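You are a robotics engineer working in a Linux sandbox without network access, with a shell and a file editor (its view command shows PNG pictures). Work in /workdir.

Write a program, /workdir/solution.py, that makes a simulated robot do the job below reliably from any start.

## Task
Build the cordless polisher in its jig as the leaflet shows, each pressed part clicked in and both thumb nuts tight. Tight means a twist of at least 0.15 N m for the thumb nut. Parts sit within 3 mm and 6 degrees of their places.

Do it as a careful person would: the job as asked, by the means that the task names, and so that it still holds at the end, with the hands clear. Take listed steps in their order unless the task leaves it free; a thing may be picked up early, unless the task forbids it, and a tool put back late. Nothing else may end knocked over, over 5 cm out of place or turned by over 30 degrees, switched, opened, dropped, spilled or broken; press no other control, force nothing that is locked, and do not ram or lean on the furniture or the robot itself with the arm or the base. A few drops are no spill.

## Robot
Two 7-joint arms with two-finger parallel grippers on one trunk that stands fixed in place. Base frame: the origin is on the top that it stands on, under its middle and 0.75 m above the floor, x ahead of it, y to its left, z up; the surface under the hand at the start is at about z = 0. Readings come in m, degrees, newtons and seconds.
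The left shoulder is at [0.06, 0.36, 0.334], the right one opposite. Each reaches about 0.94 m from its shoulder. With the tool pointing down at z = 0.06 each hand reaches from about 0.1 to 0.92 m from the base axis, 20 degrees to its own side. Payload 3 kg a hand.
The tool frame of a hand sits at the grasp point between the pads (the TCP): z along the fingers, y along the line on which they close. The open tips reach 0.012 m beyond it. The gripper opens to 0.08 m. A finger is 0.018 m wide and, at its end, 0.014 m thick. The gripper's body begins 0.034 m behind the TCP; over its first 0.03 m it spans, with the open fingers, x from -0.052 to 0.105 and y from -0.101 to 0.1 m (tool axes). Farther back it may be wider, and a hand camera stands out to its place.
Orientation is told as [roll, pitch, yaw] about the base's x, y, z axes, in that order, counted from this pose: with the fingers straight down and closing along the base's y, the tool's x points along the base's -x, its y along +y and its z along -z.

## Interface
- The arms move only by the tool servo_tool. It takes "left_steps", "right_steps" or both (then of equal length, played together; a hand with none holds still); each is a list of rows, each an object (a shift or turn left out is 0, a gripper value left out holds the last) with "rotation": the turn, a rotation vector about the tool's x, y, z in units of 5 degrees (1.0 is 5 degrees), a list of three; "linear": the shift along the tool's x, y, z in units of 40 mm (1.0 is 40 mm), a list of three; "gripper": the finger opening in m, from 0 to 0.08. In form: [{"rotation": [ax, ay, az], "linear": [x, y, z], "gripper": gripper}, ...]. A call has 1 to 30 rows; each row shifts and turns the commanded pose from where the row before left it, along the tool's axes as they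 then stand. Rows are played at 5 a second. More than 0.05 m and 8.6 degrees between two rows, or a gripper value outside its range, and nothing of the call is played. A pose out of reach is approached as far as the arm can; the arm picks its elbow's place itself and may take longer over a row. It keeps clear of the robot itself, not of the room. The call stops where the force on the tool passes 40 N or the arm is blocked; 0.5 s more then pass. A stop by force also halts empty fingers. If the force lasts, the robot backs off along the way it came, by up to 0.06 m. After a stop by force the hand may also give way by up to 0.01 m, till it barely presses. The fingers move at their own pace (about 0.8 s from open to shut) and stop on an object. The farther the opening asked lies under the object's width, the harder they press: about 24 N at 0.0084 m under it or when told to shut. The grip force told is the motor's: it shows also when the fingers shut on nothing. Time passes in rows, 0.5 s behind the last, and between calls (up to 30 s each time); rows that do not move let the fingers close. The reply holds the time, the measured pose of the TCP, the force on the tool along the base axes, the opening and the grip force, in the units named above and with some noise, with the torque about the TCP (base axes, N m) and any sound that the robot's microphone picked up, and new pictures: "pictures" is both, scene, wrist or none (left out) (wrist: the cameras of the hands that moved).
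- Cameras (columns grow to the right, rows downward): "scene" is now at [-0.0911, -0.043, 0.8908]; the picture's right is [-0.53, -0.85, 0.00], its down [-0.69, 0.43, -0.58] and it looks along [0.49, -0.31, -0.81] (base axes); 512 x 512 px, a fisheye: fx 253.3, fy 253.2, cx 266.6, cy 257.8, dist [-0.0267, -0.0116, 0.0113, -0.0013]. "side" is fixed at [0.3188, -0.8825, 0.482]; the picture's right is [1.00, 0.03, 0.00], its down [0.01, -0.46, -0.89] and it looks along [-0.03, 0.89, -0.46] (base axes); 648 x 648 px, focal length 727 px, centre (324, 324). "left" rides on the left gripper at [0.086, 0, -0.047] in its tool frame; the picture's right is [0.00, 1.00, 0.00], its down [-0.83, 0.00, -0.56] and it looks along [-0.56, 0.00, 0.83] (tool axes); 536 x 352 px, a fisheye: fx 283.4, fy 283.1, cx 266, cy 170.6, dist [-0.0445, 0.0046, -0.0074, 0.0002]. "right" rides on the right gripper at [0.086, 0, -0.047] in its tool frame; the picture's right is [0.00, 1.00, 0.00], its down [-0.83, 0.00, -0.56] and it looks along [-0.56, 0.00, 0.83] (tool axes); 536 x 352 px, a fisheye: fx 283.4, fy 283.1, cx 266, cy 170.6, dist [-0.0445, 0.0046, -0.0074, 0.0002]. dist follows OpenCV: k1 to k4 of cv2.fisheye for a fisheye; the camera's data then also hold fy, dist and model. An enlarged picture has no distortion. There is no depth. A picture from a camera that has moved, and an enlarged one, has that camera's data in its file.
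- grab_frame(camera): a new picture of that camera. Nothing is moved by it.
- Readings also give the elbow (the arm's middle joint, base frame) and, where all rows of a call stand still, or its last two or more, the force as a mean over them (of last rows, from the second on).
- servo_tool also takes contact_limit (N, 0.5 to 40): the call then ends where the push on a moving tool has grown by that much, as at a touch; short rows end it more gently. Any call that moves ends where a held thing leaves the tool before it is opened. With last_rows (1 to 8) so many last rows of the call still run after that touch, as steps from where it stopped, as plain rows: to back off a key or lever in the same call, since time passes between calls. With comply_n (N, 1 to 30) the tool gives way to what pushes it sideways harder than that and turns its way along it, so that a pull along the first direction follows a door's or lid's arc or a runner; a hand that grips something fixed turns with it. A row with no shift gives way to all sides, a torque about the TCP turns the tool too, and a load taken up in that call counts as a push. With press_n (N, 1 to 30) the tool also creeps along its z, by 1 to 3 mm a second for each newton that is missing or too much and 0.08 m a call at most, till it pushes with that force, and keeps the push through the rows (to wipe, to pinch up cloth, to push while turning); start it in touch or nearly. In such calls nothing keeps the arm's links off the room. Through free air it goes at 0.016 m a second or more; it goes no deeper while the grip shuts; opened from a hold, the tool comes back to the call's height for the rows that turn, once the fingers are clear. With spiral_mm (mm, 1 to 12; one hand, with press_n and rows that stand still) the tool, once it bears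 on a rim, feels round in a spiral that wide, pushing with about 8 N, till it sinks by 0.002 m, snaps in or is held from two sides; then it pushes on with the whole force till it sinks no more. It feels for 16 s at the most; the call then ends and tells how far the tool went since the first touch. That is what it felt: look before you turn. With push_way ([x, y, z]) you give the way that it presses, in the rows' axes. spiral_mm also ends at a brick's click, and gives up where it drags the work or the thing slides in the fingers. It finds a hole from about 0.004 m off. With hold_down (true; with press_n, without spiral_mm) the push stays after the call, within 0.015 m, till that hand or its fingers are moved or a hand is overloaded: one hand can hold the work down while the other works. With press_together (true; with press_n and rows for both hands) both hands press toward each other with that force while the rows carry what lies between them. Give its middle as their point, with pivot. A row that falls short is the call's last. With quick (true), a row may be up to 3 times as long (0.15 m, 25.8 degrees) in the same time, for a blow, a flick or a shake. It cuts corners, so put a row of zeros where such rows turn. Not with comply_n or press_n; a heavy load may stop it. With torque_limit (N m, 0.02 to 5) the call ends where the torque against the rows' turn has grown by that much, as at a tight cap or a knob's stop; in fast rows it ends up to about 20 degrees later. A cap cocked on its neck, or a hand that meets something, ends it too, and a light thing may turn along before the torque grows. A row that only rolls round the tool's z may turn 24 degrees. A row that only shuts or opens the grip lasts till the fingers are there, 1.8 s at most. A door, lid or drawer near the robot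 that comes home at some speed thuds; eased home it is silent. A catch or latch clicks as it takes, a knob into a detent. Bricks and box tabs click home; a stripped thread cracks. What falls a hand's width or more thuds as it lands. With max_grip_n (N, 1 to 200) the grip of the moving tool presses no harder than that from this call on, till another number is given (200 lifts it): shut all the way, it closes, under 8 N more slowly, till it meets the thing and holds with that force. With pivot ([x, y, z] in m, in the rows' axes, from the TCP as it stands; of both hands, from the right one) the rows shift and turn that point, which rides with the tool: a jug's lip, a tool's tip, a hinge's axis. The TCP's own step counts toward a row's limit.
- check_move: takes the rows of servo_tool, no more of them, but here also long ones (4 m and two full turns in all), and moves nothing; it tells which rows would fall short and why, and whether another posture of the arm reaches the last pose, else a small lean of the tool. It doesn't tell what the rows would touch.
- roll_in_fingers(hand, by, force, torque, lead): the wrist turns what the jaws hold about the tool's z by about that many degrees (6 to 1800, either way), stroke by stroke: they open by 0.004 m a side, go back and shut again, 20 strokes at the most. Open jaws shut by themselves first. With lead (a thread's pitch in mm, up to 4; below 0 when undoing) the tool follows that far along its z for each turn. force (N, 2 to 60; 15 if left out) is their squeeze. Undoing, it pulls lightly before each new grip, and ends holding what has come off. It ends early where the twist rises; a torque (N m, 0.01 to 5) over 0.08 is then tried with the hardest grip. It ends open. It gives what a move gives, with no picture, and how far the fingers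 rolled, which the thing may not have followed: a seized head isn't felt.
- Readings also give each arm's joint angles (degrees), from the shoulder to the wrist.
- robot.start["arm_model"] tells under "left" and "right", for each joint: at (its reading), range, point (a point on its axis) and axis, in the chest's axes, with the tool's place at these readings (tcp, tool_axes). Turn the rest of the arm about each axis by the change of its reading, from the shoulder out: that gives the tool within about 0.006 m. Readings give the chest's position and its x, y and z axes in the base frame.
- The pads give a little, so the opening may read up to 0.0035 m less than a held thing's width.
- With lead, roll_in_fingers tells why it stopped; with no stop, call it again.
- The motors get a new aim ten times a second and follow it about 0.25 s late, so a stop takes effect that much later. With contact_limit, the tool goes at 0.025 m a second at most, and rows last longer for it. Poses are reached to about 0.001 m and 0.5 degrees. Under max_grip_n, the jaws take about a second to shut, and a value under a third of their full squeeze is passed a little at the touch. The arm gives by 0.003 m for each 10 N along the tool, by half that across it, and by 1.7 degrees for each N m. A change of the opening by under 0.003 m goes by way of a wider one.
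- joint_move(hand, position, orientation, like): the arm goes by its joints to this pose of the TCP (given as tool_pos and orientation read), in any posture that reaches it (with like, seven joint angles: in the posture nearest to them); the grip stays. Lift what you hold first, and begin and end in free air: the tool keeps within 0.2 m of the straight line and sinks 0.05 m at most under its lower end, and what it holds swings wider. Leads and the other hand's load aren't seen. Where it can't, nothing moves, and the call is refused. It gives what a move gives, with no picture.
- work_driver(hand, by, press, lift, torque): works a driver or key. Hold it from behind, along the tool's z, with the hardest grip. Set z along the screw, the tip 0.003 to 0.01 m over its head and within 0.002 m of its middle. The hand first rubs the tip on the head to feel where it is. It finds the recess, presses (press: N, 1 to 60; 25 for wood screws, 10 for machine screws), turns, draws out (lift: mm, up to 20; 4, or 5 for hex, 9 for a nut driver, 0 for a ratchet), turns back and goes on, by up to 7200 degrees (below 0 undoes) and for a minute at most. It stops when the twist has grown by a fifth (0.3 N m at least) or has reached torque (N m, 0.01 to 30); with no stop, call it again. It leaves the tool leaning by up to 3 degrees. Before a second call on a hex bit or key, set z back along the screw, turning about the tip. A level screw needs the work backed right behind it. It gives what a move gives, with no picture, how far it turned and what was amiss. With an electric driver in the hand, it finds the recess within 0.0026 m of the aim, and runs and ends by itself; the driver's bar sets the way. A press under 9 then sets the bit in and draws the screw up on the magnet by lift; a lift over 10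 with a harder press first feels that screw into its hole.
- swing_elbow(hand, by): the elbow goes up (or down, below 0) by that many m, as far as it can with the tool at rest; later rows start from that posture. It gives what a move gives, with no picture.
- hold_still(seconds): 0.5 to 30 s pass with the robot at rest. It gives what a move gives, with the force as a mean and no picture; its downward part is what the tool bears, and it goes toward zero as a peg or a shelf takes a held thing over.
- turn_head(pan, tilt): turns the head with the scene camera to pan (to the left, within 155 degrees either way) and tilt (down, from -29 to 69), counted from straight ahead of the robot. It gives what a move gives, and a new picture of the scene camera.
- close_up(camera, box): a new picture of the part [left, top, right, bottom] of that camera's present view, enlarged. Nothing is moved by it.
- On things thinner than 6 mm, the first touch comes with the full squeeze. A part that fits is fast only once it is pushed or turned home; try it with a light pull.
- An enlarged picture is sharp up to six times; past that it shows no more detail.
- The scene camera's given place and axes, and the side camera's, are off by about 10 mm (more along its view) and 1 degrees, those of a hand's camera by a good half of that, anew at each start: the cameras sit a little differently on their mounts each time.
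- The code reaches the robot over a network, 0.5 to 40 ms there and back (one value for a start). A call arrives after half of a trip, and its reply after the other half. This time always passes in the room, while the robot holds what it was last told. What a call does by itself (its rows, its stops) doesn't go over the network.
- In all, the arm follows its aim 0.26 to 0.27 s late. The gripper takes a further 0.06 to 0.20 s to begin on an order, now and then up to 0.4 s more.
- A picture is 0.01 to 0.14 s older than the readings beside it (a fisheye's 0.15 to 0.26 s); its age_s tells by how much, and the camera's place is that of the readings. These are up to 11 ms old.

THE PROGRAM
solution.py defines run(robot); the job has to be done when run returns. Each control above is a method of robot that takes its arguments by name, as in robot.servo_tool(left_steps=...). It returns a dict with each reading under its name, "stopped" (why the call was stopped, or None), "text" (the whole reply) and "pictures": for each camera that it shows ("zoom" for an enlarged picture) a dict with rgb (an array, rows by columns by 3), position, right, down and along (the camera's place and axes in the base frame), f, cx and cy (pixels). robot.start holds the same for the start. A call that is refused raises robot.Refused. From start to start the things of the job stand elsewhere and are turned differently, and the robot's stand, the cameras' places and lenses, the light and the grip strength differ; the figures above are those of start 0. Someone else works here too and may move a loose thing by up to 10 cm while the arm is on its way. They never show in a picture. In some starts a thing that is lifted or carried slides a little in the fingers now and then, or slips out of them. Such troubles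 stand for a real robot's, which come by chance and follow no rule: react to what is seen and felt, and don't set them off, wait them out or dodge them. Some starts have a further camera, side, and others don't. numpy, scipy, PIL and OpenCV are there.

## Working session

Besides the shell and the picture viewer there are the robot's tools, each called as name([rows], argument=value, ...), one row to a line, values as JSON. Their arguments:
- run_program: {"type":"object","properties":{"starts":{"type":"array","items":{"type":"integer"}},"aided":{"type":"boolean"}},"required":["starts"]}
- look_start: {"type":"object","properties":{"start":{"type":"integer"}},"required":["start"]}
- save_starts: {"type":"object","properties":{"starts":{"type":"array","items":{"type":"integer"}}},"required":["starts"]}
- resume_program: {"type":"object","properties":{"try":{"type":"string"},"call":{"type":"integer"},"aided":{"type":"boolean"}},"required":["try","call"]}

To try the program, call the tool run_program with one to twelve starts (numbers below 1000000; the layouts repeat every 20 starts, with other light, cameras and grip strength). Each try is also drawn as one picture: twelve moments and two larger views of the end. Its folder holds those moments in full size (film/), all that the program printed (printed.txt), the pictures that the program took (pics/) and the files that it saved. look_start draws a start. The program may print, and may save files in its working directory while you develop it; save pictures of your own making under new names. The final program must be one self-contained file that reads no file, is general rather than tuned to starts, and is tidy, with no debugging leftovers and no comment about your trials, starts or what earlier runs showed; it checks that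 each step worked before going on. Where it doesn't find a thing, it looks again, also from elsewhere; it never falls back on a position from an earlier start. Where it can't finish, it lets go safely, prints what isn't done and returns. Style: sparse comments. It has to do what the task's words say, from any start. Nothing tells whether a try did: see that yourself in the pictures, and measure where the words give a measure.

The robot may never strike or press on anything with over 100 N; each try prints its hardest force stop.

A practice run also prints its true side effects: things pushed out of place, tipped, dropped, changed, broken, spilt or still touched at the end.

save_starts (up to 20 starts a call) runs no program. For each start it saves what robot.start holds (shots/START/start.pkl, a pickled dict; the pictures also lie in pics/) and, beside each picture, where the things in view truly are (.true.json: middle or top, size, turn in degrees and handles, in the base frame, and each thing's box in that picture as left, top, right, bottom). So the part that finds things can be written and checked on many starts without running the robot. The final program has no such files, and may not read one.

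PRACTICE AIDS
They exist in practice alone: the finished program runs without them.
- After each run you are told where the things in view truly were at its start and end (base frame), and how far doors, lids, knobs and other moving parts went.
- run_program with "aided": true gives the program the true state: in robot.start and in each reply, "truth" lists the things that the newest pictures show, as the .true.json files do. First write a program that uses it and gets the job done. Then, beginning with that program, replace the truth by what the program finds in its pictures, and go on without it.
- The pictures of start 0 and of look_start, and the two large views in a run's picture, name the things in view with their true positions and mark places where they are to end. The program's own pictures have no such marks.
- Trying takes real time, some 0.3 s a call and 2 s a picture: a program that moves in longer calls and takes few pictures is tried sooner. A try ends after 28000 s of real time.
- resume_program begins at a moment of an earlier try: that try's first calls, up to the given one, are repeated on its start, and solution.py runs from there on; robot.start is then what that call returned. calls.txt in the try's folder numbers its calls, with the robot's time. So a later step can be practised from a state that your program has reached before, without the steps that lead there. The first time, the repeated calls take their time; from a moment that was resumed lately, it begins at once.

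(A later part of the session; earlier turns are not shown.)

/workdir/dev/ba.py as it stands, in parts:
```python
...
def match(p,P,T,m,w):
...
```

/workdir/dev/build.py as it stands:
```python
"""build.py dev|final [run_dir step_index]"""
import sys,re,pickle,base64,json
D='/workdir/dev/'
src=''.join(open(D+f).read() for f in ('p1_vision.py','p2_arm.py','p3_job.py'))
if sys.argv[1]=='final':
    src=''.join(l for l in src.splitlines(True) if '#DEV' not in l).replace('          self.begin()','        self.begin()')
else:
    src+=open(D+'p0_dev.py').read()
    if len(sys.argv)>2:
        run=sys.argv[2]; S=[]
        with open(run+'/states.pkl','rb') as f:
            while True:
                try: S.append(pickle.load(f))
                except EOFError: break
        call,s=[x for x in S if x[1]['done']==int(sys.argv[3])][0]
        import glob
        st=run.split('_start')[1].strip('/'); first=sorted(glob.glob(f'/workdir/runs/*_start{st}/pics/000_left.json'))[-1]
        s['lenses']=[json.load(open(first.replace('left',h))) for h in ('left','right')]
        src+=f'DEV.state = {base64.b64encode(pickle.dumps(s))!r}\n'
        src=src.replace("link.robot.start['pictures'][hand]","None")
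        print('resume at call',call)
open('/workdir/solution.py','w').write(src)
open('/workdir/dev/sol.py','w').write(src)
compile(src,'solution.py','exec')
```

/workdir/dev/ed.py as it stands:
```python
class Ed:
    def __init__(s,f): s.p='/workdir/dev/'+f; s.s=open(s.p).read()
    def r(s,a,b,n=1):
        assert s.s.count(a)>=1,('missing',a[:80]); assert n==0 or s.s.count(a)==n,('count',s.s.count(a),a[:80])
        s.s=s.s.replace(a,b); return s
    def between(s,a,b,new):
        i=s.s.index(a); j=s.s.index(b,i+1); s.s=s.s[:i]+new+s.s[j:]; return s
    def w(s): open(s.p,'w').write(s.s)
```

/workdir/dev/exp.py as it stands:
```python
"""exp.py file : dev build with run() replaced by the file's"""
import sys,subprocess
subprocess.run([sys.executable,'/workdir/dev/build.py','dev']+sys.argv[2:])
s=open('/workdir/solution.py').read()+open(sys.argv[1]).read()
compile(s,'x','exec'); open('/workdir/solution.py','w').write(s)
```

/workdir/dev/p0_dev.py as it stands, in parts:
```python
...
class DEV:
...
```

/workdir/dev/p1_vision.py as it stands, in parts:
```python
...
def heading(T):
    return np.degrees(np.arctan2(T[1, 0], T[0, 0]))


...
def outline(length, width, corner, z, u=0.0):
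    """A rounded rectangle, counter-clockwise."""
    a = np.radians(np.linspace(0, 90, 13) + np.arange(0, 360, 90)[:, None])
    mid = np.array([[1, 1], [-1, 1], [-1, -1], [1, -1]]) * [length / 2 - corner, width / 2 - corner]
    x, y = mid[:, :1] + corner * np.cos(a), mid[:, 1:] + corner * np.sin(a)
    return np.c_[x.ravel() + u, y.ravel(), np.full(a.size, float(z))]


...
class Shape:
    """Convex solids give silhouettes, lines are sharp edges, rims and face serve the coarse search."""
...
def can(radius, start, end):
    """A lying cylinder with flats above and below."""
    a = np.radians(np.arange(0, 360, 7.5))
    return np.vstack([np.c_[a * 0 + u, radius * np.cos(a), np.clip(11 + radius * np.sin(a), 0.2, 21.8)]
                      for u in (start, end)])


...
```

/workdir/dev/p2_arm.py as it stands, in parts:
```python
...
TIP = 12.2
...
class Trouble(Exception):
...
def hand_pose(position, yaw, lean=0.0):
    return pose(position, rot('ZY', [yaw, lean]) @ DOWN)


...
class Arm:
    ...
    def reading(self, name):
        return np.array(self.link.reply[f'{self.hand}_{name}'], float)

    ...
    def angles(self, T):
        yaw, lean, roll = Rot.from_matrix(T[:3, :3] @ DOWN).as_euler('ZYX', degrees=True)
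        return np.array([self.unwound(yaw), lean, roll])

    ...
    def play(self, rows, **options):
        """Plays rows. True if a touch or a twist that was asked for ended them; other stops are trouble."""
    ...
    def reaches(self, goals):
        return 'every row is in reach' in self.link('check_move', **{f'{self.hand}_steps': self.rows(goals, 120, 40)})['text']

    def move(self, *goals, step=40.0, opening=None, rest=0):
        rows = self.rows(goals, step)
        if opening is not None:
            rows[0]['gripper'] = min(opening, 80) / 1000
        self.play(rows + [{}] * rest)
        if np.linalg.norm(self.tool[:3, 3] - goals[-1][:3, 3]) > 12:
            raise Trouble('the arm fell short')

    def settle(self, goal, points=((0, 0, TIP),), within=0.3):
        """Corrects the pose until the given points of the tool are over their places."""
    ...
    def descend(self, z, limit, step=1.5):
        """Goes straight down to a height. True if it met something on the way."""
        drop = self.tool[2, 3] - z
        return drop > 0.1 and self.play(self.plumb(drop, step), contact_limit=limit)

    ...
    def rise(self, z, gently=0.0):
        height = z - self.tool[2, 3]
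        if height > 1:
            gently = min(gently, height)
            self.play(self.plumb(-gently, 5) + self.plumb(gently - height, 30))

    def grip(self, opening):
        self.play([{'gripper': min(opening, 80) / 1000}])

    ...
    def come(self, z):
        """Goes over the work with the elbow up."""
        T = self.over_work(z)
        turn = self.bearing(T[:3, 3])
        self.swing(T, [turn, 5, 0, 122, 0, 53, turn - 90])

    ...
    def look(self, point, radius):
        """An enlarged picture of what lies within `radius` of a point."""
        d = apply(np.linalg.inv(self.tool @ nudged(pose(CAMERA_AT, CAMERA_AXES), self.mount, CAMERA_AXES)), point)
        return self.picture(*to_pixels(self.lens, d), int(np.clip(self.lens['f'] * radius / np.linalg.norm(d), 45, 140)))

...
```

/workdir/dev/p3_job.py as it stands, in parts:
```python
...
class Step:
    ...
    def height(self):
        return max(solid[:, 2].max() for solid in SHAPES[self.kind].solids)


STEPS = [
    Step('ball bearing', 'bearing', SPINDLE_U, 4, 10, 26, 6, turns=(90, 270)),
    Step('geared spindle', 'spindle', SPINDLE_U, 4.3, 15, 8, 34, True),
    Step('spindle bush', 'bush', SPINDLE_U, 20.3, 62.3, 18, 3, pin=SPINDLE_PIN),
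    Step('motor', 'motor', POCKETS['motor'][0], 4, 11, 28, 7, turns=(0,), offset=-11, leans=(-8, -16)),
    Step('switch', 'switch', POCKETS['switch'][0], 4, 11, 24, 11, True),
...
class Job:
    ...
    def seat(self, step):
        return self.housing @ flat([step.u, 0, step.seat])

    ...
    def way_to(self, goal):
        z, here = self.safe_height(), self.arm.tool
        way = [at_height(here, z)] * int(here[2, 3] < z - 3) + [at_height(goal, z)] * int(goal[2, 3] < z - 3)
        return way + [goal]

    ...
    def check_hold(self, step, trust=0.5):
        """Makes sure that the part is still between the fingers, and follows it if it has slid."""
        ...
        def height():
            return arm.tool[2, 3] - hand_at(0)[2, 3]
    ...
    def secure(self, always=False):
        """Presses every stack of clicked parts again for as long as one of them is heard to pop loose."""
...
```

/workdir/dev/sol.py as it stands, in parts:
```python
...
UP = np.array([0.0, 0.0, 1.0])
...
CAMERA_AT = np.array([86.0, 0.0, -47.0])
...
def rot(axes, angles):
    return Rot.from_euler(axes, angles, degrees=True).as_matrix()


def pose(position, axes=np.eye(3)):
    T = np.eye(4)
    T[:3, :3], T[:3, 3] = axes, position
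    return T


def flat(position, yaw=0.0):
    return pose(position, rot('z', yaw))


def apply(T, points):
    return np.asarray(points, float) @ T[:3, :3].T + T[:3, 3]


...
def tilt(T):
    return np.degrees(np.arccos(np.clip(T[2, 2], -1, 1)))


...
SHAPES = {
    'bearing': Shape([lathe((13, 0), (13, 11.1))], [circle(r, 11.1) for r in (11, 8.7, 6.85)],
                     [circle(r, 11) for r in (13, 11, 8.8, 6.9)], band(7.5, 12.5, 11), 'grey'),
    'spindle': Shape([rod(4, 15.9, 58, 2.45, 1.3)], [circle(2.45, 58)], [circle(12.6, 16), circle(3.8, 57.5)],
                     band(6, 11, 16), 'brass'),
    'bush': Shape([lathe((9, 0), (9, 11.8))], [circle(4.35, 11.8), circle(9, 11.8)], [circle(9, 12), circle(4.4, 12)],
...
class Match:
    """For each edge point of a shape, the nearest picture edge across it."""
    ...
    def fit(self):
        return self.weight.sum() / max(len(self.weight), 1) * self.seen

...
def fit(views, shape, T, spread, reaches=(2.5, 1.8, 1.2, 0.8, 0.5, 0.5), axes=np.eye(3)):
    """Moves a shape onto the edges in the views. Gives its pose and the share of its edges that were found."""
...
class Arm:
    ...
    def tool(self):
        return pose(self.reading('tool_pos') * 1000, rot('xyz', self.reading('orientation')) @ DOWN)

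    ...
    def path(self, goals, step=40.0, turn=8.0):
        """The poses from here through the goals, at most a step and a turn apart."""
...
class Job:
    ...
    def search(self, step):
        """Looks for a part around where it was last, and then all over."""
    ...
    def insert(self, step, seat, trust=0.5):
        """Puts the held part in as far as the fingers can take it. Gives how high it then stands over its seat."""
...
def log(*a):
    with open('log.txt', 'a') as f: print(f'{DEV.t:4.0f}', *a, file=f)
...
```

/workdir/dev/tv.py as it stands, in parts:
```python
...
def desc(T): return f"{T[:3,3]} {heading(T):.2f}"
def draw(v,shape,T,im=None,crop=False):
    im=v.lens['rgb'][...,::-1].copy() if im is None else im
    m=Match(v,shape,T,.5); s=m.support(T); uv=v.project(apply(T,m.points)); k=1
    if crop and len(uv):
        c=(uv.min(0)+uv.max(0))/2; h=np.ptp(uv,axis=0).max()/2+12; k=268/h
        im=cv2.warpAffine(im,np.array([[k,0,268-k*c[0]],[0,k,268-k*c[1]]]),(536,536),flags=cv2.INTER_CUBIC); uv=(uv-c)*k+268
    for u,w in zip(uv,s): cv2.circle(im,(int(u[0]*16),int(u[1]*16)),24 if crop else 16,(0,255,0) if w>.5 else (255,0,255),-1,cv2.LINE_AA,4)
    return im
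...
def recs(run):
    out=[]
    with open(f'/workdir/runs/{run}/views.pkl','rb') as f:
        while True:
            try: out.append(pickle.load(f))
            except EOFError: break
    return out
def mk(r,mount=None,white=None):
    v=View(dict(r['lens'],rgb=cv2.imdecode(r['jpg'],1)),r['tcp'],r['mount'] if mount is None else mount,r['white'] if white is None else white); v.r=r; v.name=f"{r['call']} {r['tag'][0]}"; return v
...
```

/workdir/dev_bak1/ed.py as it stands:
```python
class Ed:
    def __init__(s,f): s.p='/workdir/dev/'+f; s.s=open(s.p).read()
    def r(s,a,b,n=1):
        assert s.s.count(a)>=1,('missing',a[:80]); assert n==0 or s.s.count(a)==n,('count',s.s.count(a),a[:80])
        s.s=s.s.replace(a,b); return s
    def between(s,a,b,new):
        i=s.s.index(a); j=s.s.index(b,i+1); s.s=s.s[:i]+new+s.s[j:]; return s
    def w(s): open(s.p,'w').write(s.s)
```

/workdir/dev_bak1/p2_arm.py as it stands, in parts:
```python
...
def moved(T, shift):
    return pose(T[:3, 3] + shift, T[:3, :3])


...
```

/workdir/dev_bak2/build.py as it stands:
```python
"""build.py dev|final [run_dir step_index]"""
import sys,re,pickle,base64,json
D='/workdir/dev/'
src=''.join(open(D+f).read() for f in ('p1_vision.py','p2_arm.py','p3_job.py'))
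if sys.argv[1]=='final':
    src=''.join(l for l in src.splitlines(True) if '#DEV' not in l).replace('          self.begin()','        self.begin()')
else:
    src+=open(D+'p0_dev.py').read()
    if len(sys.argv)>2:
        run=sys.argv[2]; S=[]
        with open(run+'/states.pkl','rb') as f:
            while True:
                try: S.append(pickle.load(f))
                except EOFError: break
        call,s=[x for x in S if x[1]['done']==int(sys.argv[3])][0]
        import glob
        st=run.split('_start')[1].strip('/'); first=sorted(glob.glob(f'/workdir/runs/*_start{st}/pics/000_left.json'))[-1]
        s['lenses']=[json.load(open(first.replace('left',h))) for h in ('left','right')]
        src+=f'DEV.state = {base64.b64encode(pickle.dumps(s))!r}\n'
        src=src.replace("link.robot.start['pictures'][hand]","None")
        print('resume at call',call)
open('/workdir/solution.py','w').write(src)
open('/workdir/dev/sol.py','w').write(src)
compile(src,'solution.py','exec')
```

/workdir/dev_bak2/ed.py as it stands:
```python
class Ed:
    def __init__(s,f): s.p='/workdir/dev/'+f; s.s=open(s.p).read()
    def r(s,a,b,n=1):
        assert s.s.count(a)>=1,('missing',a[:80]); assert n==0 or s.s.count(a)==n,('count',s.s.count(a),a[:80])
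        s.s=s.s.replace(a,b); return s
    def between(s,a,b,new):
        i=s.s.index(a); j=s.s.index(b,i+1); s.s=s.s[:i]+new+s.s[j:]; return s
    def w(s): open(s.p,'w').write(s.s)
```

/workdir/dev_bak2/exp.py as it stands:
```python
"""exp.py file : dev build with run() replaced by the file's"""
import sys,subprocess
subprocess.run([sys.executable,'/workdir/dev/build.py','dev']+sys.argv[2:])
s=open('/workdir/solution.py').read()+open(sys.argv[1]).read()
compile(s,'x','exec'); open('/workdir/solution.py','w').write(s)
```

```bash
cd /workdir; cat dev/mont.py; cat > /tmp/a.py <<'EOF'
import sys; sys.path.insert(0,'/workdir/dev')
from tv import *
R=recs('025_start19'); ims=[]
r=[r for r in R if r['tag'][0]=='hold' and r['tag'][1]=='motor'][0]; v=mk(r); held=r['tag'][2]
sh=SHAPES['motor']
def seen(drop,pitch,give):
    guess=v.tool@pose([0,0,drop],rot('y',pitch))@held
    return fit([v],sh,guess,[2,.3,2,0,give,.5],axes=v.tool[:3,:3])
T,s=seen(0,0,0); ims.append(draw(v,sh,T,crop=True))
T,s=max((seen(d,p,3) for d in (0,3,6,9) for p in (0,-12,12)),key=lambda x:x[1]); ims.append(draw(v,sh,T,crop=True))
H=[mk(r) for r in R if r['tag'][0]=='hunt'][:2]
T0=flat([227,280,5.9],89.3)
for lean in (0,10):
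    T,s=fit(H,sh,T0,[5,5,5,lean,lean,8]); print(desc(T),tilt(T),s)
    for h in H: ims.append(draw(h,sh,T,crop=True))
cv2.imwrite('/tmp/a.png',np.vstack([np.hstack(ims[:3]),np.hstack(ims[3:])]))
EOF
python /tmp/a.py; grep -h -A1 "hold" runs/025_start*/log.txt | grep -E "hold" | awk '{print $2,$3,$4}' | awk '$2<0.7 || $2=="alt"' | sort | tr '\n' ';'; for k in 16 17 18 20 21 22 23 24 25; do sed -n '/== motor/,/== switch/p' runs/025_start$k/log.txt | grep -E "inspect|hold|placed" | cut -c6-130; done
```

```text
import sys,cv2,numpy as np
def mont(files,out,cols=4,size=400,labels=None):
    ims=[]
    for i,f in enumerate(files):
        im=cv2.imread(f) if isinstance(f,str) else f
        s=size/max(im.shape[:2]); im=cv2.resize(im,None,fx=s,fy=s,interpolation=cv2.INTER_AREA)
        c=np.zeros((size,size,3),'uint8'); c[:im.shape[0],:im.shape[1]]=im[:size,:size]
        t=labels[i] if labels else (f.split('/')[-1][:-4] if isinstance(f,str) else '')
        cv2.putText(c,t,(4,14),0,.45,(0,255,255),1,cv2.LINE_AA); ims.append(c)
    while len(ims)%cols: ims.append(np.zeros_like(ims[0]))
    cv2.imwrite(out,np.vstack([np.hstack(ims[i:i+cols]) for i in range(0,len(ims),cols)]))
if __name__=='__main__':
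    mont(sys.argv[4:],sys.argv[1],int(sys.argv[2]),int(sys.argv[3]))
[227.94 279.38   5.44] 89.17 0.0 0.6449733034563542
[227.88 279.62   5.23] 88.90 0.7760513048338565 0.6891170486021314
hold 0.53 [0.38;hold 0.59 [-0.05;hold 0.61 [-0.26;hold 0.61 [-3.89;hold 0.63 [-1.12;hold 0.65 [-0.66;hold 0.67 [-1.38;hold 0.67 [-2.04;hold 0.68 [-0.05;hold 0.68 [-0.09;hold 0.68 [-0.51;hold 0.68 [-0.66;hold 0.69 [-0.15;hold 0.69 [-0.58;hold 0.69 [-0.59;hold alt 0.61;hold alt 0.66;hold alt 0.66;hold alt 0.68;hold alt 0.69;hold alt 0.69;hold alt 0.69;hold alt 0.71;hold alt 0.78;hold alt 0.84;hold alt 0.85;hold alt 0.86;hold alt 0.87;hold alt 0.88;hold alt 0.88;hold alt 0.98;   inspect [(0.79, '[226.81 280.07   5.9 ] 89.84', 'TRUE-off [ 0.18 -0.07  0.2 ] yaw -90.0 tilt 0')] [0.79 0.52]
   hold 0.69 [-0.15  0.23 -0.38] TRUE-off [-0.49  0.24  0.51] yaw -90.0 tilt 0
   hold alt 0.69 [-0.12  0.23 -0.39] 0.0
   inspect [(0.73, '[226.53 280.28   5.9 ] 89.81', 'TRUE-off [ 0.46 -0.28  0.2 ] yaw -90.0 tilt 0')] [0.71 0.56]
   hold 0.76 [-0.42  0.37 -0.26] TRUE-off [-0.07 -0.65  0.03] yaw -90.0 tilt 0
   inspect [(0.8, '[226.92 280.3    6.2 ] 89.41', 'TRUE-off [ 0.03 -0.3  -0.1 ] yaw -90.0 tilt 0')] [0.8  0.42]
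   hold 0.68 [-0.51  0.23 -0.05] TRUE-off [ 0.4  -0.57 -0.65] yaw -90.0 tilt 0
   hold alt 0.88 [4.41 0.26 3.19] 16.3
   inspect [(0.77, '[226.79 280.08   6.2 ] 89.82', 'TRUE-off [ 0.2  -0.08 -0.1 ] yaw -90.0 tilt 0')] [0.76 0.4 ]
   hold 0.69 [-0.59  0.36 -0.21] TRUE-off [ 0.11 -0.24  0.44] yaw -89.0 tilt 0
   hold alt 0.88 [3.18 0.16 2.52] 12.7
   inspect [(0.82, '[226.8  280.62   6.  ] 89.52', 'TRUE-off [ 0.16 -0.62  0.1 ] yaw -90.0 tilt 0')] [0.82 0.61]
   hold 0.72 [-0.49  0.48 -0.44] TRUE-off [-0.15 -0.66  0.02] yaw -89.0 tilt 0
   inspect [(0.82, '[227.09 280.25   6.1 ] 89.70', 'TRUE-off [-0.12 -0.25 -0.  ] yaw -90.0 tilt 0')] [0.82 0.6 ]
   hold 0.72 [-0.07  0.27 -0.35] TRUE-off [ 0.25 -0.36 -0.31] yaw -89.0 tilt 0
   inspect [(0.74, '[227.32 280.08   6.3 ] 89.87', 'TRUE-off [-0.33 -0.08 -0.2 ] yaw -90.0 tilt 0')] [0.71 0.51]
   hold 0.65 [-0.66 -0.16  0.1 ] TRUE-off [-0.3   0.02  0.08] yaw -91.0 tilt 0
   hold alt 0.66 [-1.34  0.5   0.47] 0.5
   inspect [(0.77, '[227.24 280.19   6.2 ] 89.64', 'TRUE-off [-0.27 -0.19 -0.1 ] yaw -90.0 tilt 0')] [0.76 0.42]
   hold 0.68 [-0.05 -0.03 -0.19] TRUE-off [-0.13 -0.37 -0.48] yaw -90.0 tilt 0
   hold alt 0.85 [ 3.69 -0.08  2.76] 13.3
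   inspect [(0.76, '[227.22 280.3    6.1 ] 89.82', 'TRUE-off [-0.23 -0.3   0.  ] yaw -90.0 tilt 0')] [0.7  0.45]
   hold 0.71 [-0.46 -0.13 -0.12] TRUE-off [-0.41 -0.14  0.14] yaw -90.0 tilt 0
```

View /tmp/a.png

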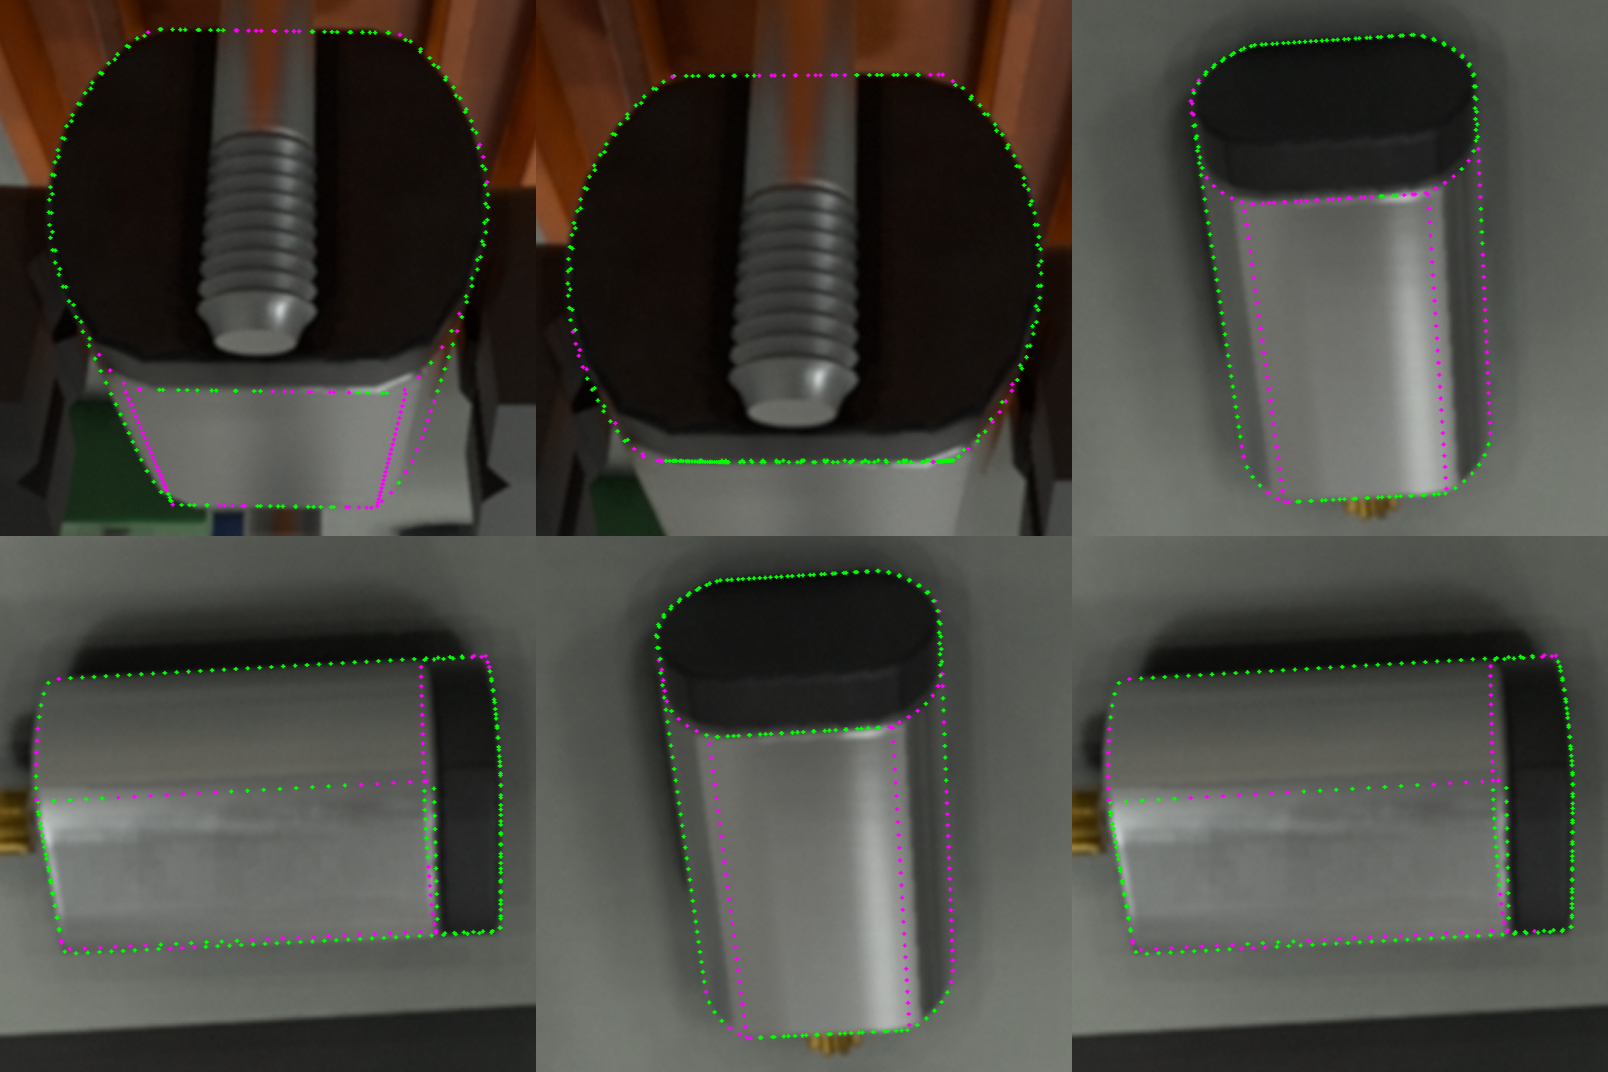

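```bash
cd /workdir; cat > /tmp/a.py <<'EOF'
import sys; sys.path.insert(0,'/workdir/dev')
from tv import *
import p1_vision as P
runs=[f'025_start{k}' for k in range(16,26)]+['024_start13','024_start14']
I=[];Hd=[];Hu=[]
for run in runs:
    R=recs(run)
    I+=[mk(r) for r in R if r['tag'][0]=='inspect' and r['tag'][1]=='motor'][:1]
    Hd+=[mk(r) for r in R if r['tag'][0]=='hold' and r['tag'][1]=='motor'][:1]
    h=[mk(r) for r in R if r['tag'][0]=='hunt' and r['tag'][1]=='motor']; Hu+=[h[i:i+2] for i in range(0,len(h),2)]
old=SHAPES['motor']
def var(w,cap=-15.5,lines=True,a=-21.7,b=21.6,r=13.9):
    return Shape([can(r,a,b),can(13.75,a,cap)],[outline(b-cap,w,0.1,21.8,(b+cap)/2)] if lines else [],[],old.face,'black',360)
V={'old':old,'w19':var(19),'w19.7':var(19.7),'w20.4':var(20.4),'nolines':var(0,lines=False),'nl cap-15':var(0,-15,False),'nl cap-16':var(0,-16,False)}
for n,sh in V.items():
    e=[];hs=[];ti=[]
    for v in I:
        T,s=fit([v],sh,flat([227.5,280.5,v.r['tag'][2][2,3]],89),[5,5,0,0,0,8]); e.append([T[0,3]-227,T[1,3]-280,heading(T)-90,s])
    for v in Hd:
        T,s=fit([v],sh,v.tool@v.r['tag'][2],[2,.3,2,0,0,.5],axes=v.tool[:3,:3]); hs.append(np.r_[(np.linalg.inv(v.tool)@T-v.r['tag'][2])[:3,3],s])
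    for H in Hu:
        T,s=fit(H,sh,flat([227,280,5.9],89.3),[5,5,5,10,10,8]); ti.append((tilt(T),s))
    print(n.ljust(10),np.mean(e,0),np.std(e,0),'hold',np.mean(hs,0),np.min(hs,0)[3].round(2),'hunt',np.mean(ti,0))
EOF
python /tmp/a.py
```

```text
old        [ 0.08  0.2  -0.47  0.76] [0.27 0.26 0.31 0.06] hold [-0.32  0.13 -0.19  0.69] 0.61 hunt [2.61 0.67]
w19        [-0.06  0.21 -0.07  0.74] [0.25 0.25 0.11 0.04] hold [-0.24  0.16 -0.25  0.8 ] 0.71 hunt [1.89 0.74]
w19.7      [-0.15  0.21 -0.01  0.87] [0.23 0.25 0.09 0.05] hold [-0.55  0.11  0.01  0.8 ] 0.7 hunt [1.32 0.75]
w20.4      [-0.05  0.21 -0.12  0.76] [0.28 0.26 0.14 0.05] hold [-0.61  0.03  0.07  0.74] 0.67 hunt [1.63 0.71]
nolines    [-0.09  0.22 -0.01  0.85] [0.23 0.25 0.14 0.06] hold [-0.37  0.12 -0.15  0.83] 0.74 hunt [1.91 0.76]
nl cap-15  [-0.08  0.22  0.07  0.79] [0.23 0.24 0.15 0.04] hold [-0.4   0.12 -0.12  0.81] 0.71 hunt [0.95 0.75]
nl cap-16  [-0.1   0.25  0.01  0.81] [0.23 0.25 0.14 0.04] hold [-0.29  0.14 -0.26  0.84] 0.75 hunt [1.19 0.79]
```

```bash
cd /workdir; python - <<'EOF'
import sys; sys.path.insert(0,'dev')
from ed import Ed
Ed('p1_vision.py').r("[outline(37.1, 17.4, 0.1, 21.8, 3.05)],","[outline(37.1, 19.6, 0.1, 21.8, 3.05)],").r("[outline(37.1, 17.4, 0.1, 21.8, 3.05), outline(6.2, 18,","[outline(37.1, 19.6, 0.1, 21.8, 3.05), outline(6.2, 19,").w()
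EOF
cat > dev/stats.py <<'EOF'
"""stats.py NNN ... : per-part statistics from the logs"""
import sys,glob,re,numpy as np,collections
np.set_printoptions(suppress=True,precision=2,linewidth=200)
D=collections.defaultdict(lambda:collections.defaultdict(list)); num=r'-?\d+\.?\d*'
vec=lambda s:[float(x) for x in re.findall(num,s)]
for n in sys.argv[1:]:
  for f in glob.glob(f'/workdir/runs/{n}_start*/log.txt'):
    part=None
    for l in open(f):
        m=re.match(r'\s*\d+ == (.*) call',l)
        if m: part=m[1]; continue
        w=l.split()
        if len(w)<3: continue
        t=re.search(r'TRUE-off \[(.*?)\]',l); t=vec(t[1]) if t else [np.nan]*3
        if w[1]=='inspect' and '(' in l: D[part]['inspect'].append([vec(l.split('inspect')[1])[0]]+t)
        if w[1]=='hold' and w[2]!='alt': D[part]['hold'].append(vec(l.split('hold')[1])[:4]+t)
        if w[1]=='placed': D[part]['placed'].append(vec(l.split('placed')[1])[:3])
        if w[1]=='pin': D[part]['pin'].append(vec(l.split('pin')[1])[:3])
        if w[1]=='entry': D[part]['entry'].append([float(w[2])>-1.5])
        if w[1]=='SPIRAL': D[part]['spiral'].append(vec(l.split('SPIRAL')[1])[:2])
for p,d in D.items():
    if not p: continue
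    s=p[:12].ljust(13)
    for k,v in d.items():
        v=np.array(v,float)
        if k=='entry': s+=f' miss {int(v.sum())}/{len(v)}'
        elif k=='spiral': s+=f' spiral {v.mean(0)}'
        else: s+=f' | {k} {v[:,0].min():.2f}/{v[:,0].mean():.2f} {np.nanmean(v[:,1:],0)}±{np.nanstd(v[:,1:],0).max():.1f}'
    print(s)
EOF
python dev/stats.py 025 2>/dev/null
```

```text
ball bearing  | inspect 0.97/0.99 [ 0.09 -0.26  0.38]±0.4 | hold 0.91/0.93 [-0.37  0.12 -0.1  -0.05 -0.03 -0.07]±0.4 miss 5/10 spiral [-1.9  -0.62]
geared spind  | inspect 0.64/0.85 [ 0.2  -0.01 -0.08]±0.3 | hold 0.63/0.69 [-0.74  0.14 -0.    0.08 -0.07  0.15]±0.6 miss 3/10 | placed 0.86/0.89 [0.1  0.01]±0.5 spiral [0.57 1.07]
spindle bush  | pin 0.83/0.86 [0.11 0.17]±0.5 | inspect 0.94/0.97 [0.07 0.06 0.01]±0.3 | hold 0.75/0.84 [-0.91  0.16 -0.11  0.08  0.02  0.54]±0.7 miss 2/10 | placed 0.80/0.83 [0.19 0.03]±0.8 spiral [-0.05  0.3 ]
motor         | inspect 0.66/0.77 [-0.07 -0.21  0.02]±0.3 | hold 0.61/0.69 [-0.37  0.13 -0.13 -0.08 -0.23 -0.  ]±0.4 miss 9/18
switch        | inspect 0.95/0.96 [ 0.24 -0.19  0.4 ]±0.2 | hold 0.74/0.84 [ 0.32  0.17 -0.22  0.09 -0.17 -0.27]±1.0 miss 5/9 spiral [ 0.02 -0.42] | placed 0.81/0.87 [-0.16  0.2 ]±0.4
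speed contro  | inspect 0.93/0.94 [ 0.23 -0.26  0.4 ]±0.2 | hold 0.53/0.84 [ 0.46  0.19 -0.45 -0.12 -0.27 -0.58]±1.7 miss 2/9 | placed 0.73/0.79 [0.07 0.22]±0.3 spiral [-0.05 -0.1 ]
battery pack  | inspect 0.87/0.96 [-0.01  0.04  0.  ]±0.3 | hold 0.59/0.85 [-0.06  0.19 -0.34 -0.14  0.29 -0.26]±1.7 miss 1/9 | placed 0.79/0.87 [0.02 0.23]±0.6 spiral [ 1.4 -2.9]
top shell     | pin 0.69/0.88 [ 0.23 -0.24]±0.5 | inspect 0.85/0.89 [ 0.09  0.14 -0.1 ]±0.2 | hold 0.61/0.88 [ 0.21 -0.05 -0.13  0.04  0.15 -0.61]±1.5 miss 0/9 | placed 0.67/0.73 [ 0.01 -0.58]±0.4
first thumb   | pin 0.97/0.99 [0.04 0.12]±0.3 | inspect 0.93/0.94 [ 0.1   0.   -0.16]±0.2 | hold 0.81/0.89 [-0.34 -0.02  0.04 -0.04  0.08 -0.11]±0.5 miss 1/9 | placed 0.94/0.96 [0.07 0.08]±0.5 spiral [-1.8  0.8]
second thumb  | pin 0.98/0.99 [-0.12  0.21]±0.8 | inspect 0.94/0.96 [ 0.05  0.08 -0.13]±0.2 | hold 0.80/0.90 [-0.27 -0.06  0.08  0.13  0.05 -0.15]±0.5 miss 0/9 | placed 0.92/0.94 [-0.06  0.19]±1.0
power button  | pin 0.67/0.74 [ 0.08 -0.03]±0.4 | inspect 0.99/1.00 [-0.    0.07 -0.3 ]±0.2 | hold 0.80/0.90 [ 0.55 -0.1  -1.02  0.07 -0.21  0.41]±0.5 miss 2/9 | placed 0.97/0.99 [ 0.14 -0.24]±0.4 spiral [-0.55  0.3 ]
speed wheel   | pin 0.65/0.70 [ 0.08 -0.27]±0.3 | inspect 0.94/0.97 [0.24 0.04 0.4 ]±0.2 | hold 0.77/0.84 [ 1.29 -0.15 -1.59 -0.03  0.36  0.9 ]±0.6 miss 2/9 spiral [-0.1   0.55] | placed 0.97/0.99 [ 0.09 -0.32]±0.4
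balance ring  | pin 0.78/0.83 [0.11 0.18]±0.8 | inspect 0.92/0.95 [ 0.32  0.04 -0.08]±0.2 | hold 0.83/0.94 [-0.22  0.19 -0.23  0.06 -0.17 -0.  ]±0.4 miss 3/9 | placed 0.95/0.96 [0.09 0.17]±1.0 spiral [-0.83 -0.33]
backing plat  | pin 0.76/0.82 [0.05 0.02]±0.7 | inspect 0.91/0.94 [-0.05 -0.05  0.4 ]±0.2 | hold 0.79/0.89 [-0.12 -0.07 -0.21  0.   -0.29  0.09]±0.4 miss 3/9 | placed 0.59/0.75 [ 0.16 -0.35]±0.7 spiral [-0.57 -0.2 ]
polishing pa  | pin 0.79/0.90 [ 0.17 -0.39]±0.7 | inspect 0.89/0.93 [-0.28 -0.13 -0.25]±0.2 | hold 0.86/0.91 [-0.28 -0.13 -0.47 -0.06 -0.37  0.22]±0.5 miss 1/9 | placed 0.76/0.87 [-0.11  0.11]±0.9 spiral [-0.8 -1.2]
```

```bash
cd /workdir; for k in 16 17 18 20 21 22 23 24 25; do awk -v k=$k '/==/{p=$3" "$4} /hold alt/{print k,p,"|",prev; print "      ",$0; getline; print "      ",$0;getline; print "      ",$0;getline; print "      ",$0} {prev=$0}' runs/025_start$k/log.txt | grep -A4 -E "^[0-9]+ (speed|battery|top|switch)" | cut -c1-150; done; grep -h -E "hold 0" runs/025_start*/log.txt | awk '{gsub(/[][]/," "); if ($4*$4+$6*$6>6 || $8*$8+$10*$10>5) print}' | cut -c1-120
```

```text
20 speed control |  330    hold 0.53 [0.38 0.2  0.53] TRUE-off [-0.56  0.44 -5.29] yaw -90.0 tilt 1
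        330    hold alt 0.84 [-0.16  0.18  4.68] 1.1
        332    settle 0 [ 0.12 -0.    0.38]
        334    entry 0.0 True [0.4 0.8 0.2]
        336    *** heard: snap call 235
20 top shell |  401    hold 0.61 [-3.89 -0.12  3.33] TRUE-off [ 0.07 -0.33 -4.6 ] yaw -90.0 tilt 0
        401    hold alt 0.98 [ 0.35 -0.13  3.42] 0.3
        406    settle 5 [ 1.44  0.5   0.11  0.77  0.5  -0.3 ]
        408    entry -2.8 False [ 0.7  0.1 -1.5]
        412    seat 0.5 [1.  0.1 0.6] [-0.81 -0.25]
24 battery pack |  331    hold 0.59 [-0.05 -0.2   2.43] TRUE-off [-0.12  0.34 -5.1 ] yaw -90.0 tilt 1
        331    hold alt 0.87 [ 1.29 -0.43  3.4 ] 0.2
        336    settle 4 [0.3  0.26 0.09]
        337    entry -0.1 True [ 0.9  0.6 -0.1]
        343    SPIRAL [ 1.4 -2.9 -5.1]
 707    hold 0.97   1.68 -0.4  -1.91  TRUE-off  -0.12  0.89  1.7   yaw 12.0 tilt 2
 330    hold 0.53  0.38 0.2  0.53  TRUE-off  -0.56  0.44 -5.29  yaw -90.0 tilt 1
 401    hold 0.61  -3.89 -0.12  3.33  TRUE-off   0.07 -0.33 -4.6   yaw -90.0 tilt 0
 739    hold 0.77   1.63 -0.27 -2.02  TRUE-off  0.21 0.92 1.1   yaw 15.0 tilt 1
 308    hold 0.82  0.22 0.54 2.28  TRUE-off  -0.26 -0.38 -2.7   yaw -90.0 tilt 0
 331    hold 0.59  -0.05 -0.2   2.43  TRUE-off  -0.12  0.34 -5.1   yaw -90.0 tilt 1
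```

```bash
cd /workdir; python dev/build.py dev; cat > /tmp/a.py <<'EOF'
import sys; sys.path.insert(0,'/workdir/dev')
from tv import *
import sol
ST={s.kind:s for s in sol.STEPS}
ZO=dict(bearing=.45,switch=.45,speed=.45,wheel=.45,plate=.45,button=-.25,pad=-.2,nut=-.1)
rows=[]
for run in [f'025_start{k}' for k in range(16,26)]+['024_start13','024_start14']:
    for r in recs(run):
        if r['tag'][0]!='hold': continue
        k=r['tag'][1]; held=r['tag'][2]; v=mk(r); sh=SHAPES[k]; st=ST[k]
        th=r['truth']
        while isinstance(th,dict): th=th.get('things') or next(iter(th.values()),None)
        th=[t for t in th if t['name'] in st.name]
        mid=apply(held,[5*(k=='motor'),0,st.height/2+ZO.get(k,0)])
        if not th: continue
        tr=min((apply(np.linalg.inv(v.tool),np.array(t['centre'])*1000)-mid for t in th),key=np.linalg.norm)
        def seen(drop,spread):
            T,s=fit([v],sh,v.tool@pose([0,0,drop])@held,spread,axes=v.tool[:3,:3])
            return s*Match(v,sh,T,.5).seen,(np.linalg.inv(v.tool)@T-held)[:3,3]
        s,d=max((seen(z,[2,.3,2,0,0,.5*bool(sh.period)]) for z in (0,4,8)),key=lambda x:x[0])
        ray=mid-CAMERA_AT
        rows.append((k,run[9:],s,*d[[0,2]],d[0]-d[2]*ray[0]/ray[2],*tr, tr[0]-tr[2]*ray[0]/ray[2]))
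pickle.dump(rows,open('/tmp/hold.pkl','wb'))
for k in SHAPES:
    A=np.array([r[2:] for r in rows if r[0]==k]); ok=abs(A[:,6])<2
    B=A[ok]; print(k.ljust(8),'s %.2f'%B[:,0].min(),'fit x,z,equiv',B[:,1:4].mean(0),B[:,1:4].std(0),'true xyz,equiv',B[:,4:].mean(0),B[:,4:].std(0),'corr x %.2f'%np.corrcoef(B[:,1],B[:,4])[0,1],'eq %.2f'%np.corrcoef(B[:,3],B[:,4])[0,1])
    for a in A[~ok]: print('      slid',a)
EOF
python /tmp/a.py
```

```text
bearing  s 0.88 fit x,z,equiv [-0.35 -0.07 -0.46] [0.19 0.32 0.43] true xyz,equiv [0.05 0.02 0.52 0.8 ] [0.31 0.3  0.36 0.6 ] corr x 0.09 eq 0.17
spindle  s 0.59 fit x,z,equiv [-1.12  0.79 -0.05] [1.01 1.9  1.73] true xyz,equiv [ 0.13 -0.04 -0.12 -0.04] [0.58 0.36 0.36 0.93] corr x -0.08 eq 0.27
bush     s 0.75 fit x,z,equiv [-1.04 -0.11 -1.21] [0.67 0.35 0.78] true xyz,equiv [-0.18 -0.09 -0.52 -0.98] [0.76 0.23 0.29 0.72] corr x 0.85 eq 0.50
motor    s 0.69 fit x,z,equiv [-0.52 -0.01 -0.55] [0.25 0.36 0.52] true xyz,equiv [ 0.21  0.16 -0.11  0.02] [0.4  0.3  0.34 0.77] corr x 0.20 eq -0.39
switch   s 0.71 fit x,z,equiv [ 0.42 -0.63 -0.7 ] [0.62 0.52 0.56] true xyz,equiv [ 0.14 -0.19  0.44  0.94] [0.38 0.23 0.26 0.63] corr x 0.13 eq 0.57
      slid [0.82 0.22 2.28 4.19 0.38 0.25 3.15 5.86]
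speed    s 0.78 fit x,z,equiv [ 0.41 -0.55 -0.55] [0.44 0.34 0.39] true xyz,equiv [0.4  0.08 0.4  1.09] [0.37 0.34 0.29 0.56] corr x 0.47 eq 0.40
      slid [ 0.83  0.14  4.56  8.39 -0.47  0.57  5.74  9.92]
battery  s 0.77 fit x,z,equiv [-0.   -0.69 -0.99] [0.29 0.07 0.34] true xyz,equiv [-0.21  0.14 -0.33 -0.68] [0.37 0.35 0.35 0.6 ] corr x 0.44 eq 0.49
      slid [ 0.87  1.19  3.48  6.07 -0.35  0.14  5.1   6.8 ]
lid      s 0.15 fit x,z,equiv [ 0.72 -0.56 -0.14] [0.36 0.14 0.33] true xyz,equiv [ 0.15 -0.01  0.06  0.24] [0.7  0.3  0.23 0.82] corr x 0.72 eq 0.65
      slid [ 0.39  0.15  3.45  5.43 -0.32  0.11  4.6   6.73]
nut      s 0.80 fit x,z,equiv [-0.32  0.06 -0.23] [0.36 0.24 0.39] true xyz,equiv [-0.04  0.04  0.03  0.01] [0.38 0.38 0.42 0.79] corr x 0.34 eq 0.50
button   s 0.80 fit x,z,equiv [ 0.44 -1.1  -1.23] [0.57 0.39 1.03] true xyz,equiv [-0.22  0.09 -0.69 -1.26] [0.45 0.19 0.42 0.95] corr x 0.64 eq 0.65
wheel    s 0.74 fit x,z,equiv [ 1.32 -1.53 -1.02] [0.31 0.35 0.52] true xyz,equiv [ 0.43 -0.05 -0.28 -0.01] [0.48 0.32 0.65 1.18] corr x 0.87 eq 0.39
ring     s 0.83 fit x,z,equiv [-0.27 -0.21 -0.59] [0.32 0.29 0.29] true xyz,equiv [ 0.14 -0.15 -0.03  0.1 ] [0.39 0.34 0.25 0.53] corr x 0.53 eq 0.03
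plate    s 0.79 fit x,z,equiv [-0.09 -0.22 -0.44] [0.23 0.23 0.35] true xyz,equiv [-0.24  0.04  0.39  0.37] [0.41 0.38 0.49 0.83] corr x 0.61 eq -0.38
pad      s 0.86 fit x,z,equiv [-0.28 -0.47 -0.96] [0.29 0.27 0.47] true xyz,equiv [-0.47 -0.06 -0.3  -0.89] [0.51 0.22 0.43 0.8 ] corr x 0.78 eq 0.63
```

```bash
cd /workdir; cat dev/ed.py; python - <<'EOF'
import sys; sys.path.insert(0,'dev')
from ed import Ed
Ed('p2_arm.py').r("""        self.play(rows + [{}] * rest)
        if np.linalg.norm(self.tool[:3, 3] - goals[-1][:3, 3]) > 12:
            raise Trouble('the arm fell short')
""","""        for _ in range(2):
            self.play(rows + [{}] * rest)
            short = np.linalg.norm(self.tool[:3, 3] - goals[-1][:3, 3])
            if short > 4: log('   SHORT', self.tool[:3, 3] - goals[-1][:3, 3], self.reading('joint angles'), [l for l in self.link.reply['text'].splitlines() if not l.startswith(('left', 'right', 'chest', 'head'))])  #DEV
            if short < 7:
                return
            if short > 40:
                break
            rows = self.rows(goals[-1:], 10)
        raise Trouble('the arm fell short')
""").w()
e=Ed('p3_job.py')
e.r("""        if not self.arm.reaches(way):
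            return None
        self.arm.move(*way, opening=80, rest=2)
        return self.arm.look(target, radius)
""","""        return self.arm.look(target, radius) if self.visit(way) else None
""")
e.r("""    def view_of(self""","""    def visit(self, way):
        \"\"\"Follows a way with the open hand, if the arm can.\"\"\"
        if not self.arm.reaches(way):
            return False
        try:
            self.arm.move(*way, opening=80, rest=2)
        except Trouble as trouble:
            log('TROUBLE visit', trouble)  #DEV
            self.arm.rise(200)
            self.arm.come(200)
            return False
        return True

    def view_of(self""")
e.r("""        if not kinds or not self.arm.reaches(way):
            return []
        self.arm.move(*way, opening=80, rest=2)
""","""        if not kinds or not self.visit(way):
            return []
""")
e.r("stations = [(60, -90, 0), (-60, 0, -22), (60, 0, 15), (-60, 90, 0)]","stations = [(60, -90, 0), (65, 0, -20), (-60, 0, 15), (-60, 90, 0)]")
e.r("""            return support, np.linalg.inv(view.tool) @ T
        support, held = seen(0, 0, 0)
""","""            return support * min(1, Match(view, shape, T, 0.5).seen / in_view), np.linalg.inv(view.tool) @ T
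        in_view = Match(view, shape, view.tool @ self.held, 0.5).seen
        support, held = seen(0, 0, 0)
""")
e.r("            if slid[0] > support + 0.25:","            if slid[0] > support + 0.2:")
e.r("""        if support > 0.45 and np.linalg.norm(shift) > 1:
            self.held = moved(self.held, shift * (1 if shift[2] > 1.5 else trust))
""","""        if support > 0.45 and np.linalg.norm(shift) > 1:
            self.held = moved(self.held, (shift[2] + 0.6 * shift[0]) * UP if shift[2] > 1.5 else trust * shift)
""")
e.r("""            if height() < step.seat + 5:
                break""","""            if height() < step.seat + 5 or step.clicks and 'snap' in self.link.events:
                break""")
e.r("""        self.check_hold(step, trust)
""","""        self.check_hold(step, trust)
        if step.kind in ('plate', 'pad'):
            arm.grip(arm.gap - 3)  # lets the part slide in the fingers when its catch snatches it
            log('   eased', arm.gap, arm.reading('gripper_force'))  #DEV
""")
e.r("""        arm, top = self.arm, apply(self.seat(step), [70 * (step.kind == 'lid'), 0, step.height + TIP])
        opening = 11 if step.kind in ('bush', 'ring') else 0
""","""        opening, height = {'bush': (11, step.height), 'ring': (11, step.height), 'plate': (18, 21.2)}.get(step.kind, (0, step.height))
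        arm, top = self.arm, apply(self.seat(step), [70 * (step.kind == 'lid'), 0, height + TIP])
""")
e.r("""                if tilt(T) < 4:
                    T = flat(T[:3, 3], heading(T))
                if tilt(T) < 4 and abs(T[2, 3] - self.mat) < 1.5:
""","""                on_mat = abs(T[2, 3] - self.mat) < 1.5 and tilt(T) < 8
                if tilt(T) < 4 or on_mat:
                    T = flat(T[:3, 3], heading(T))
                if on_mat:
""")
e.r("        if lift or tilt(T) > 4:\n","        if (lift or tilt(T) > 4) and self.setbacks < 5:\n")
e.r("""            self.secure(always=step is STEPS[-1])
""","""            self.secure(always=step is STEPS[-1])
            DEV.after(self, step)  #DEV
""")
e.w()
Ed('p0_dev.py').r("""    @classmethod
    def restore""","""    @classmethod
    def after(c, job, step): pass
    @classmethod
    def restore""").w()
EOF
cat > /tmp/x.py <<'EOF'

def after(job, step):
    arm = job.arm; rng = np.random.default_rng(1); S = {s.kind: s for s in STEPS}
    def trial(name, kind, height, opening, dy, n, grip=False):
        top = apply(job.seat(S[kind]), [0, 0, height + TIP]); yaw = heading(job.housing)
        yaw += 180 * round((arm.angles(arm.tool)[0] - yaw) / 180)
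        base = hand_pose(top, yaw); base = moved(base, dy * base[:3, 1])
        arm.move(*job.way_to(moved(base, 12 * UP)), opening=opening, rest=3); arm.settle(moved(base, 12 * UP))
        hs = []; spikes = []
        for i in range(n):
            if grip:
                if not i: arm.descend(top[2] - 8, 5, 3)
                arm.settle(moved(base, -8 * UP), within=0.6); arm.grip(0); arm.descend(top[2] - 16, 10)
            else:
                if i: arm.move(moved(base, np.r_[rng.normal(0, .2, 2), 3]))
                if np.hypot(*(arm.tool - base)[:2, 3]) > 1.5: arm.settle(moved(base, 3 * UP), within=0.8)
                arm.descend(top[2] - 6, 10)
            s = job.link.reply['stopped'] or ''; hs.append(arm.tool[2, 3] - top[2])
            if 'limit at' in s: spikes.append(s.split('limit at')[1].split()[0])
            if grip: arm.grip(opening)
        arm.rise(top[2] + 15)
        log('TRIAL', name, n, 'spikes', spikes, 'h %.1f..%.1f' % (min(hs), max(hs)))
    if step.name == 'second thumb nut':
        trial('spindle-grip', 'spindle', 58, 15, 0, 10, True)
        trial('spindle-closed', 'spindle', 58, 0, 0, 25)
        trial('spindle-one', 'spindle', 58, 0, 5, 25)
        trial('speed-closed', 'speed', 43, 0, 0, 12)
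        trial('switch-closed', 'switch', 43, 0, 0, 12)
        job.link.events.discard('pop')
    if step.kind == 'plate':
        trial('plate-disc', 'plate', 21.2, 18, 0, 25)
        trial('plate-one', 'plate', 27, 0, 5, 20)
    if step.kind == 'pad':
        trial('pad', 'pad', 22.3, 0, 0, 20)
        trial('wheel', 'wheel', 11, 0, 0, 20)
        trial('button', 'button', 12.4, 0, 0, 20)
DEV.after = staticmethod(after)
EOF
python dev/exp.py /tmp/x.py
```

```text
class Ed:
    def __init__(s,f): s.p='/workdir/dev/'+f; s.s=open(s.p).read()
    def r(s,a,b,n=1):
        assert s.s.count(a)>=1,('missing',a[:80]); assert n==0 or s.s.count(a)==n,('count',s.s.count(a),a[:80])
        s.s=s.s.replace(a,b); return s
    def between(s,a,b,new):
        i=s.s.index(a); j=s.s.index(b,i+1); s.s=s.s[:i]+new+s.s[j:]; return s
    def w(s): open(s.p,'w').write(s.s)
```

```bash
cd /workdir; sed -i 's/arm.grip(arm.gap - 3)  #/arm.grip(arm.gap - 3.6)  #/' dev/p3_job.py; python dev/exp.py /tmp/x.py; grep -n "gap - 3" solution.py
```

```text
1253:            arm.grip(arm.gap - 3.6)  # lets the part slide in the fingers when its catch snatches it
```

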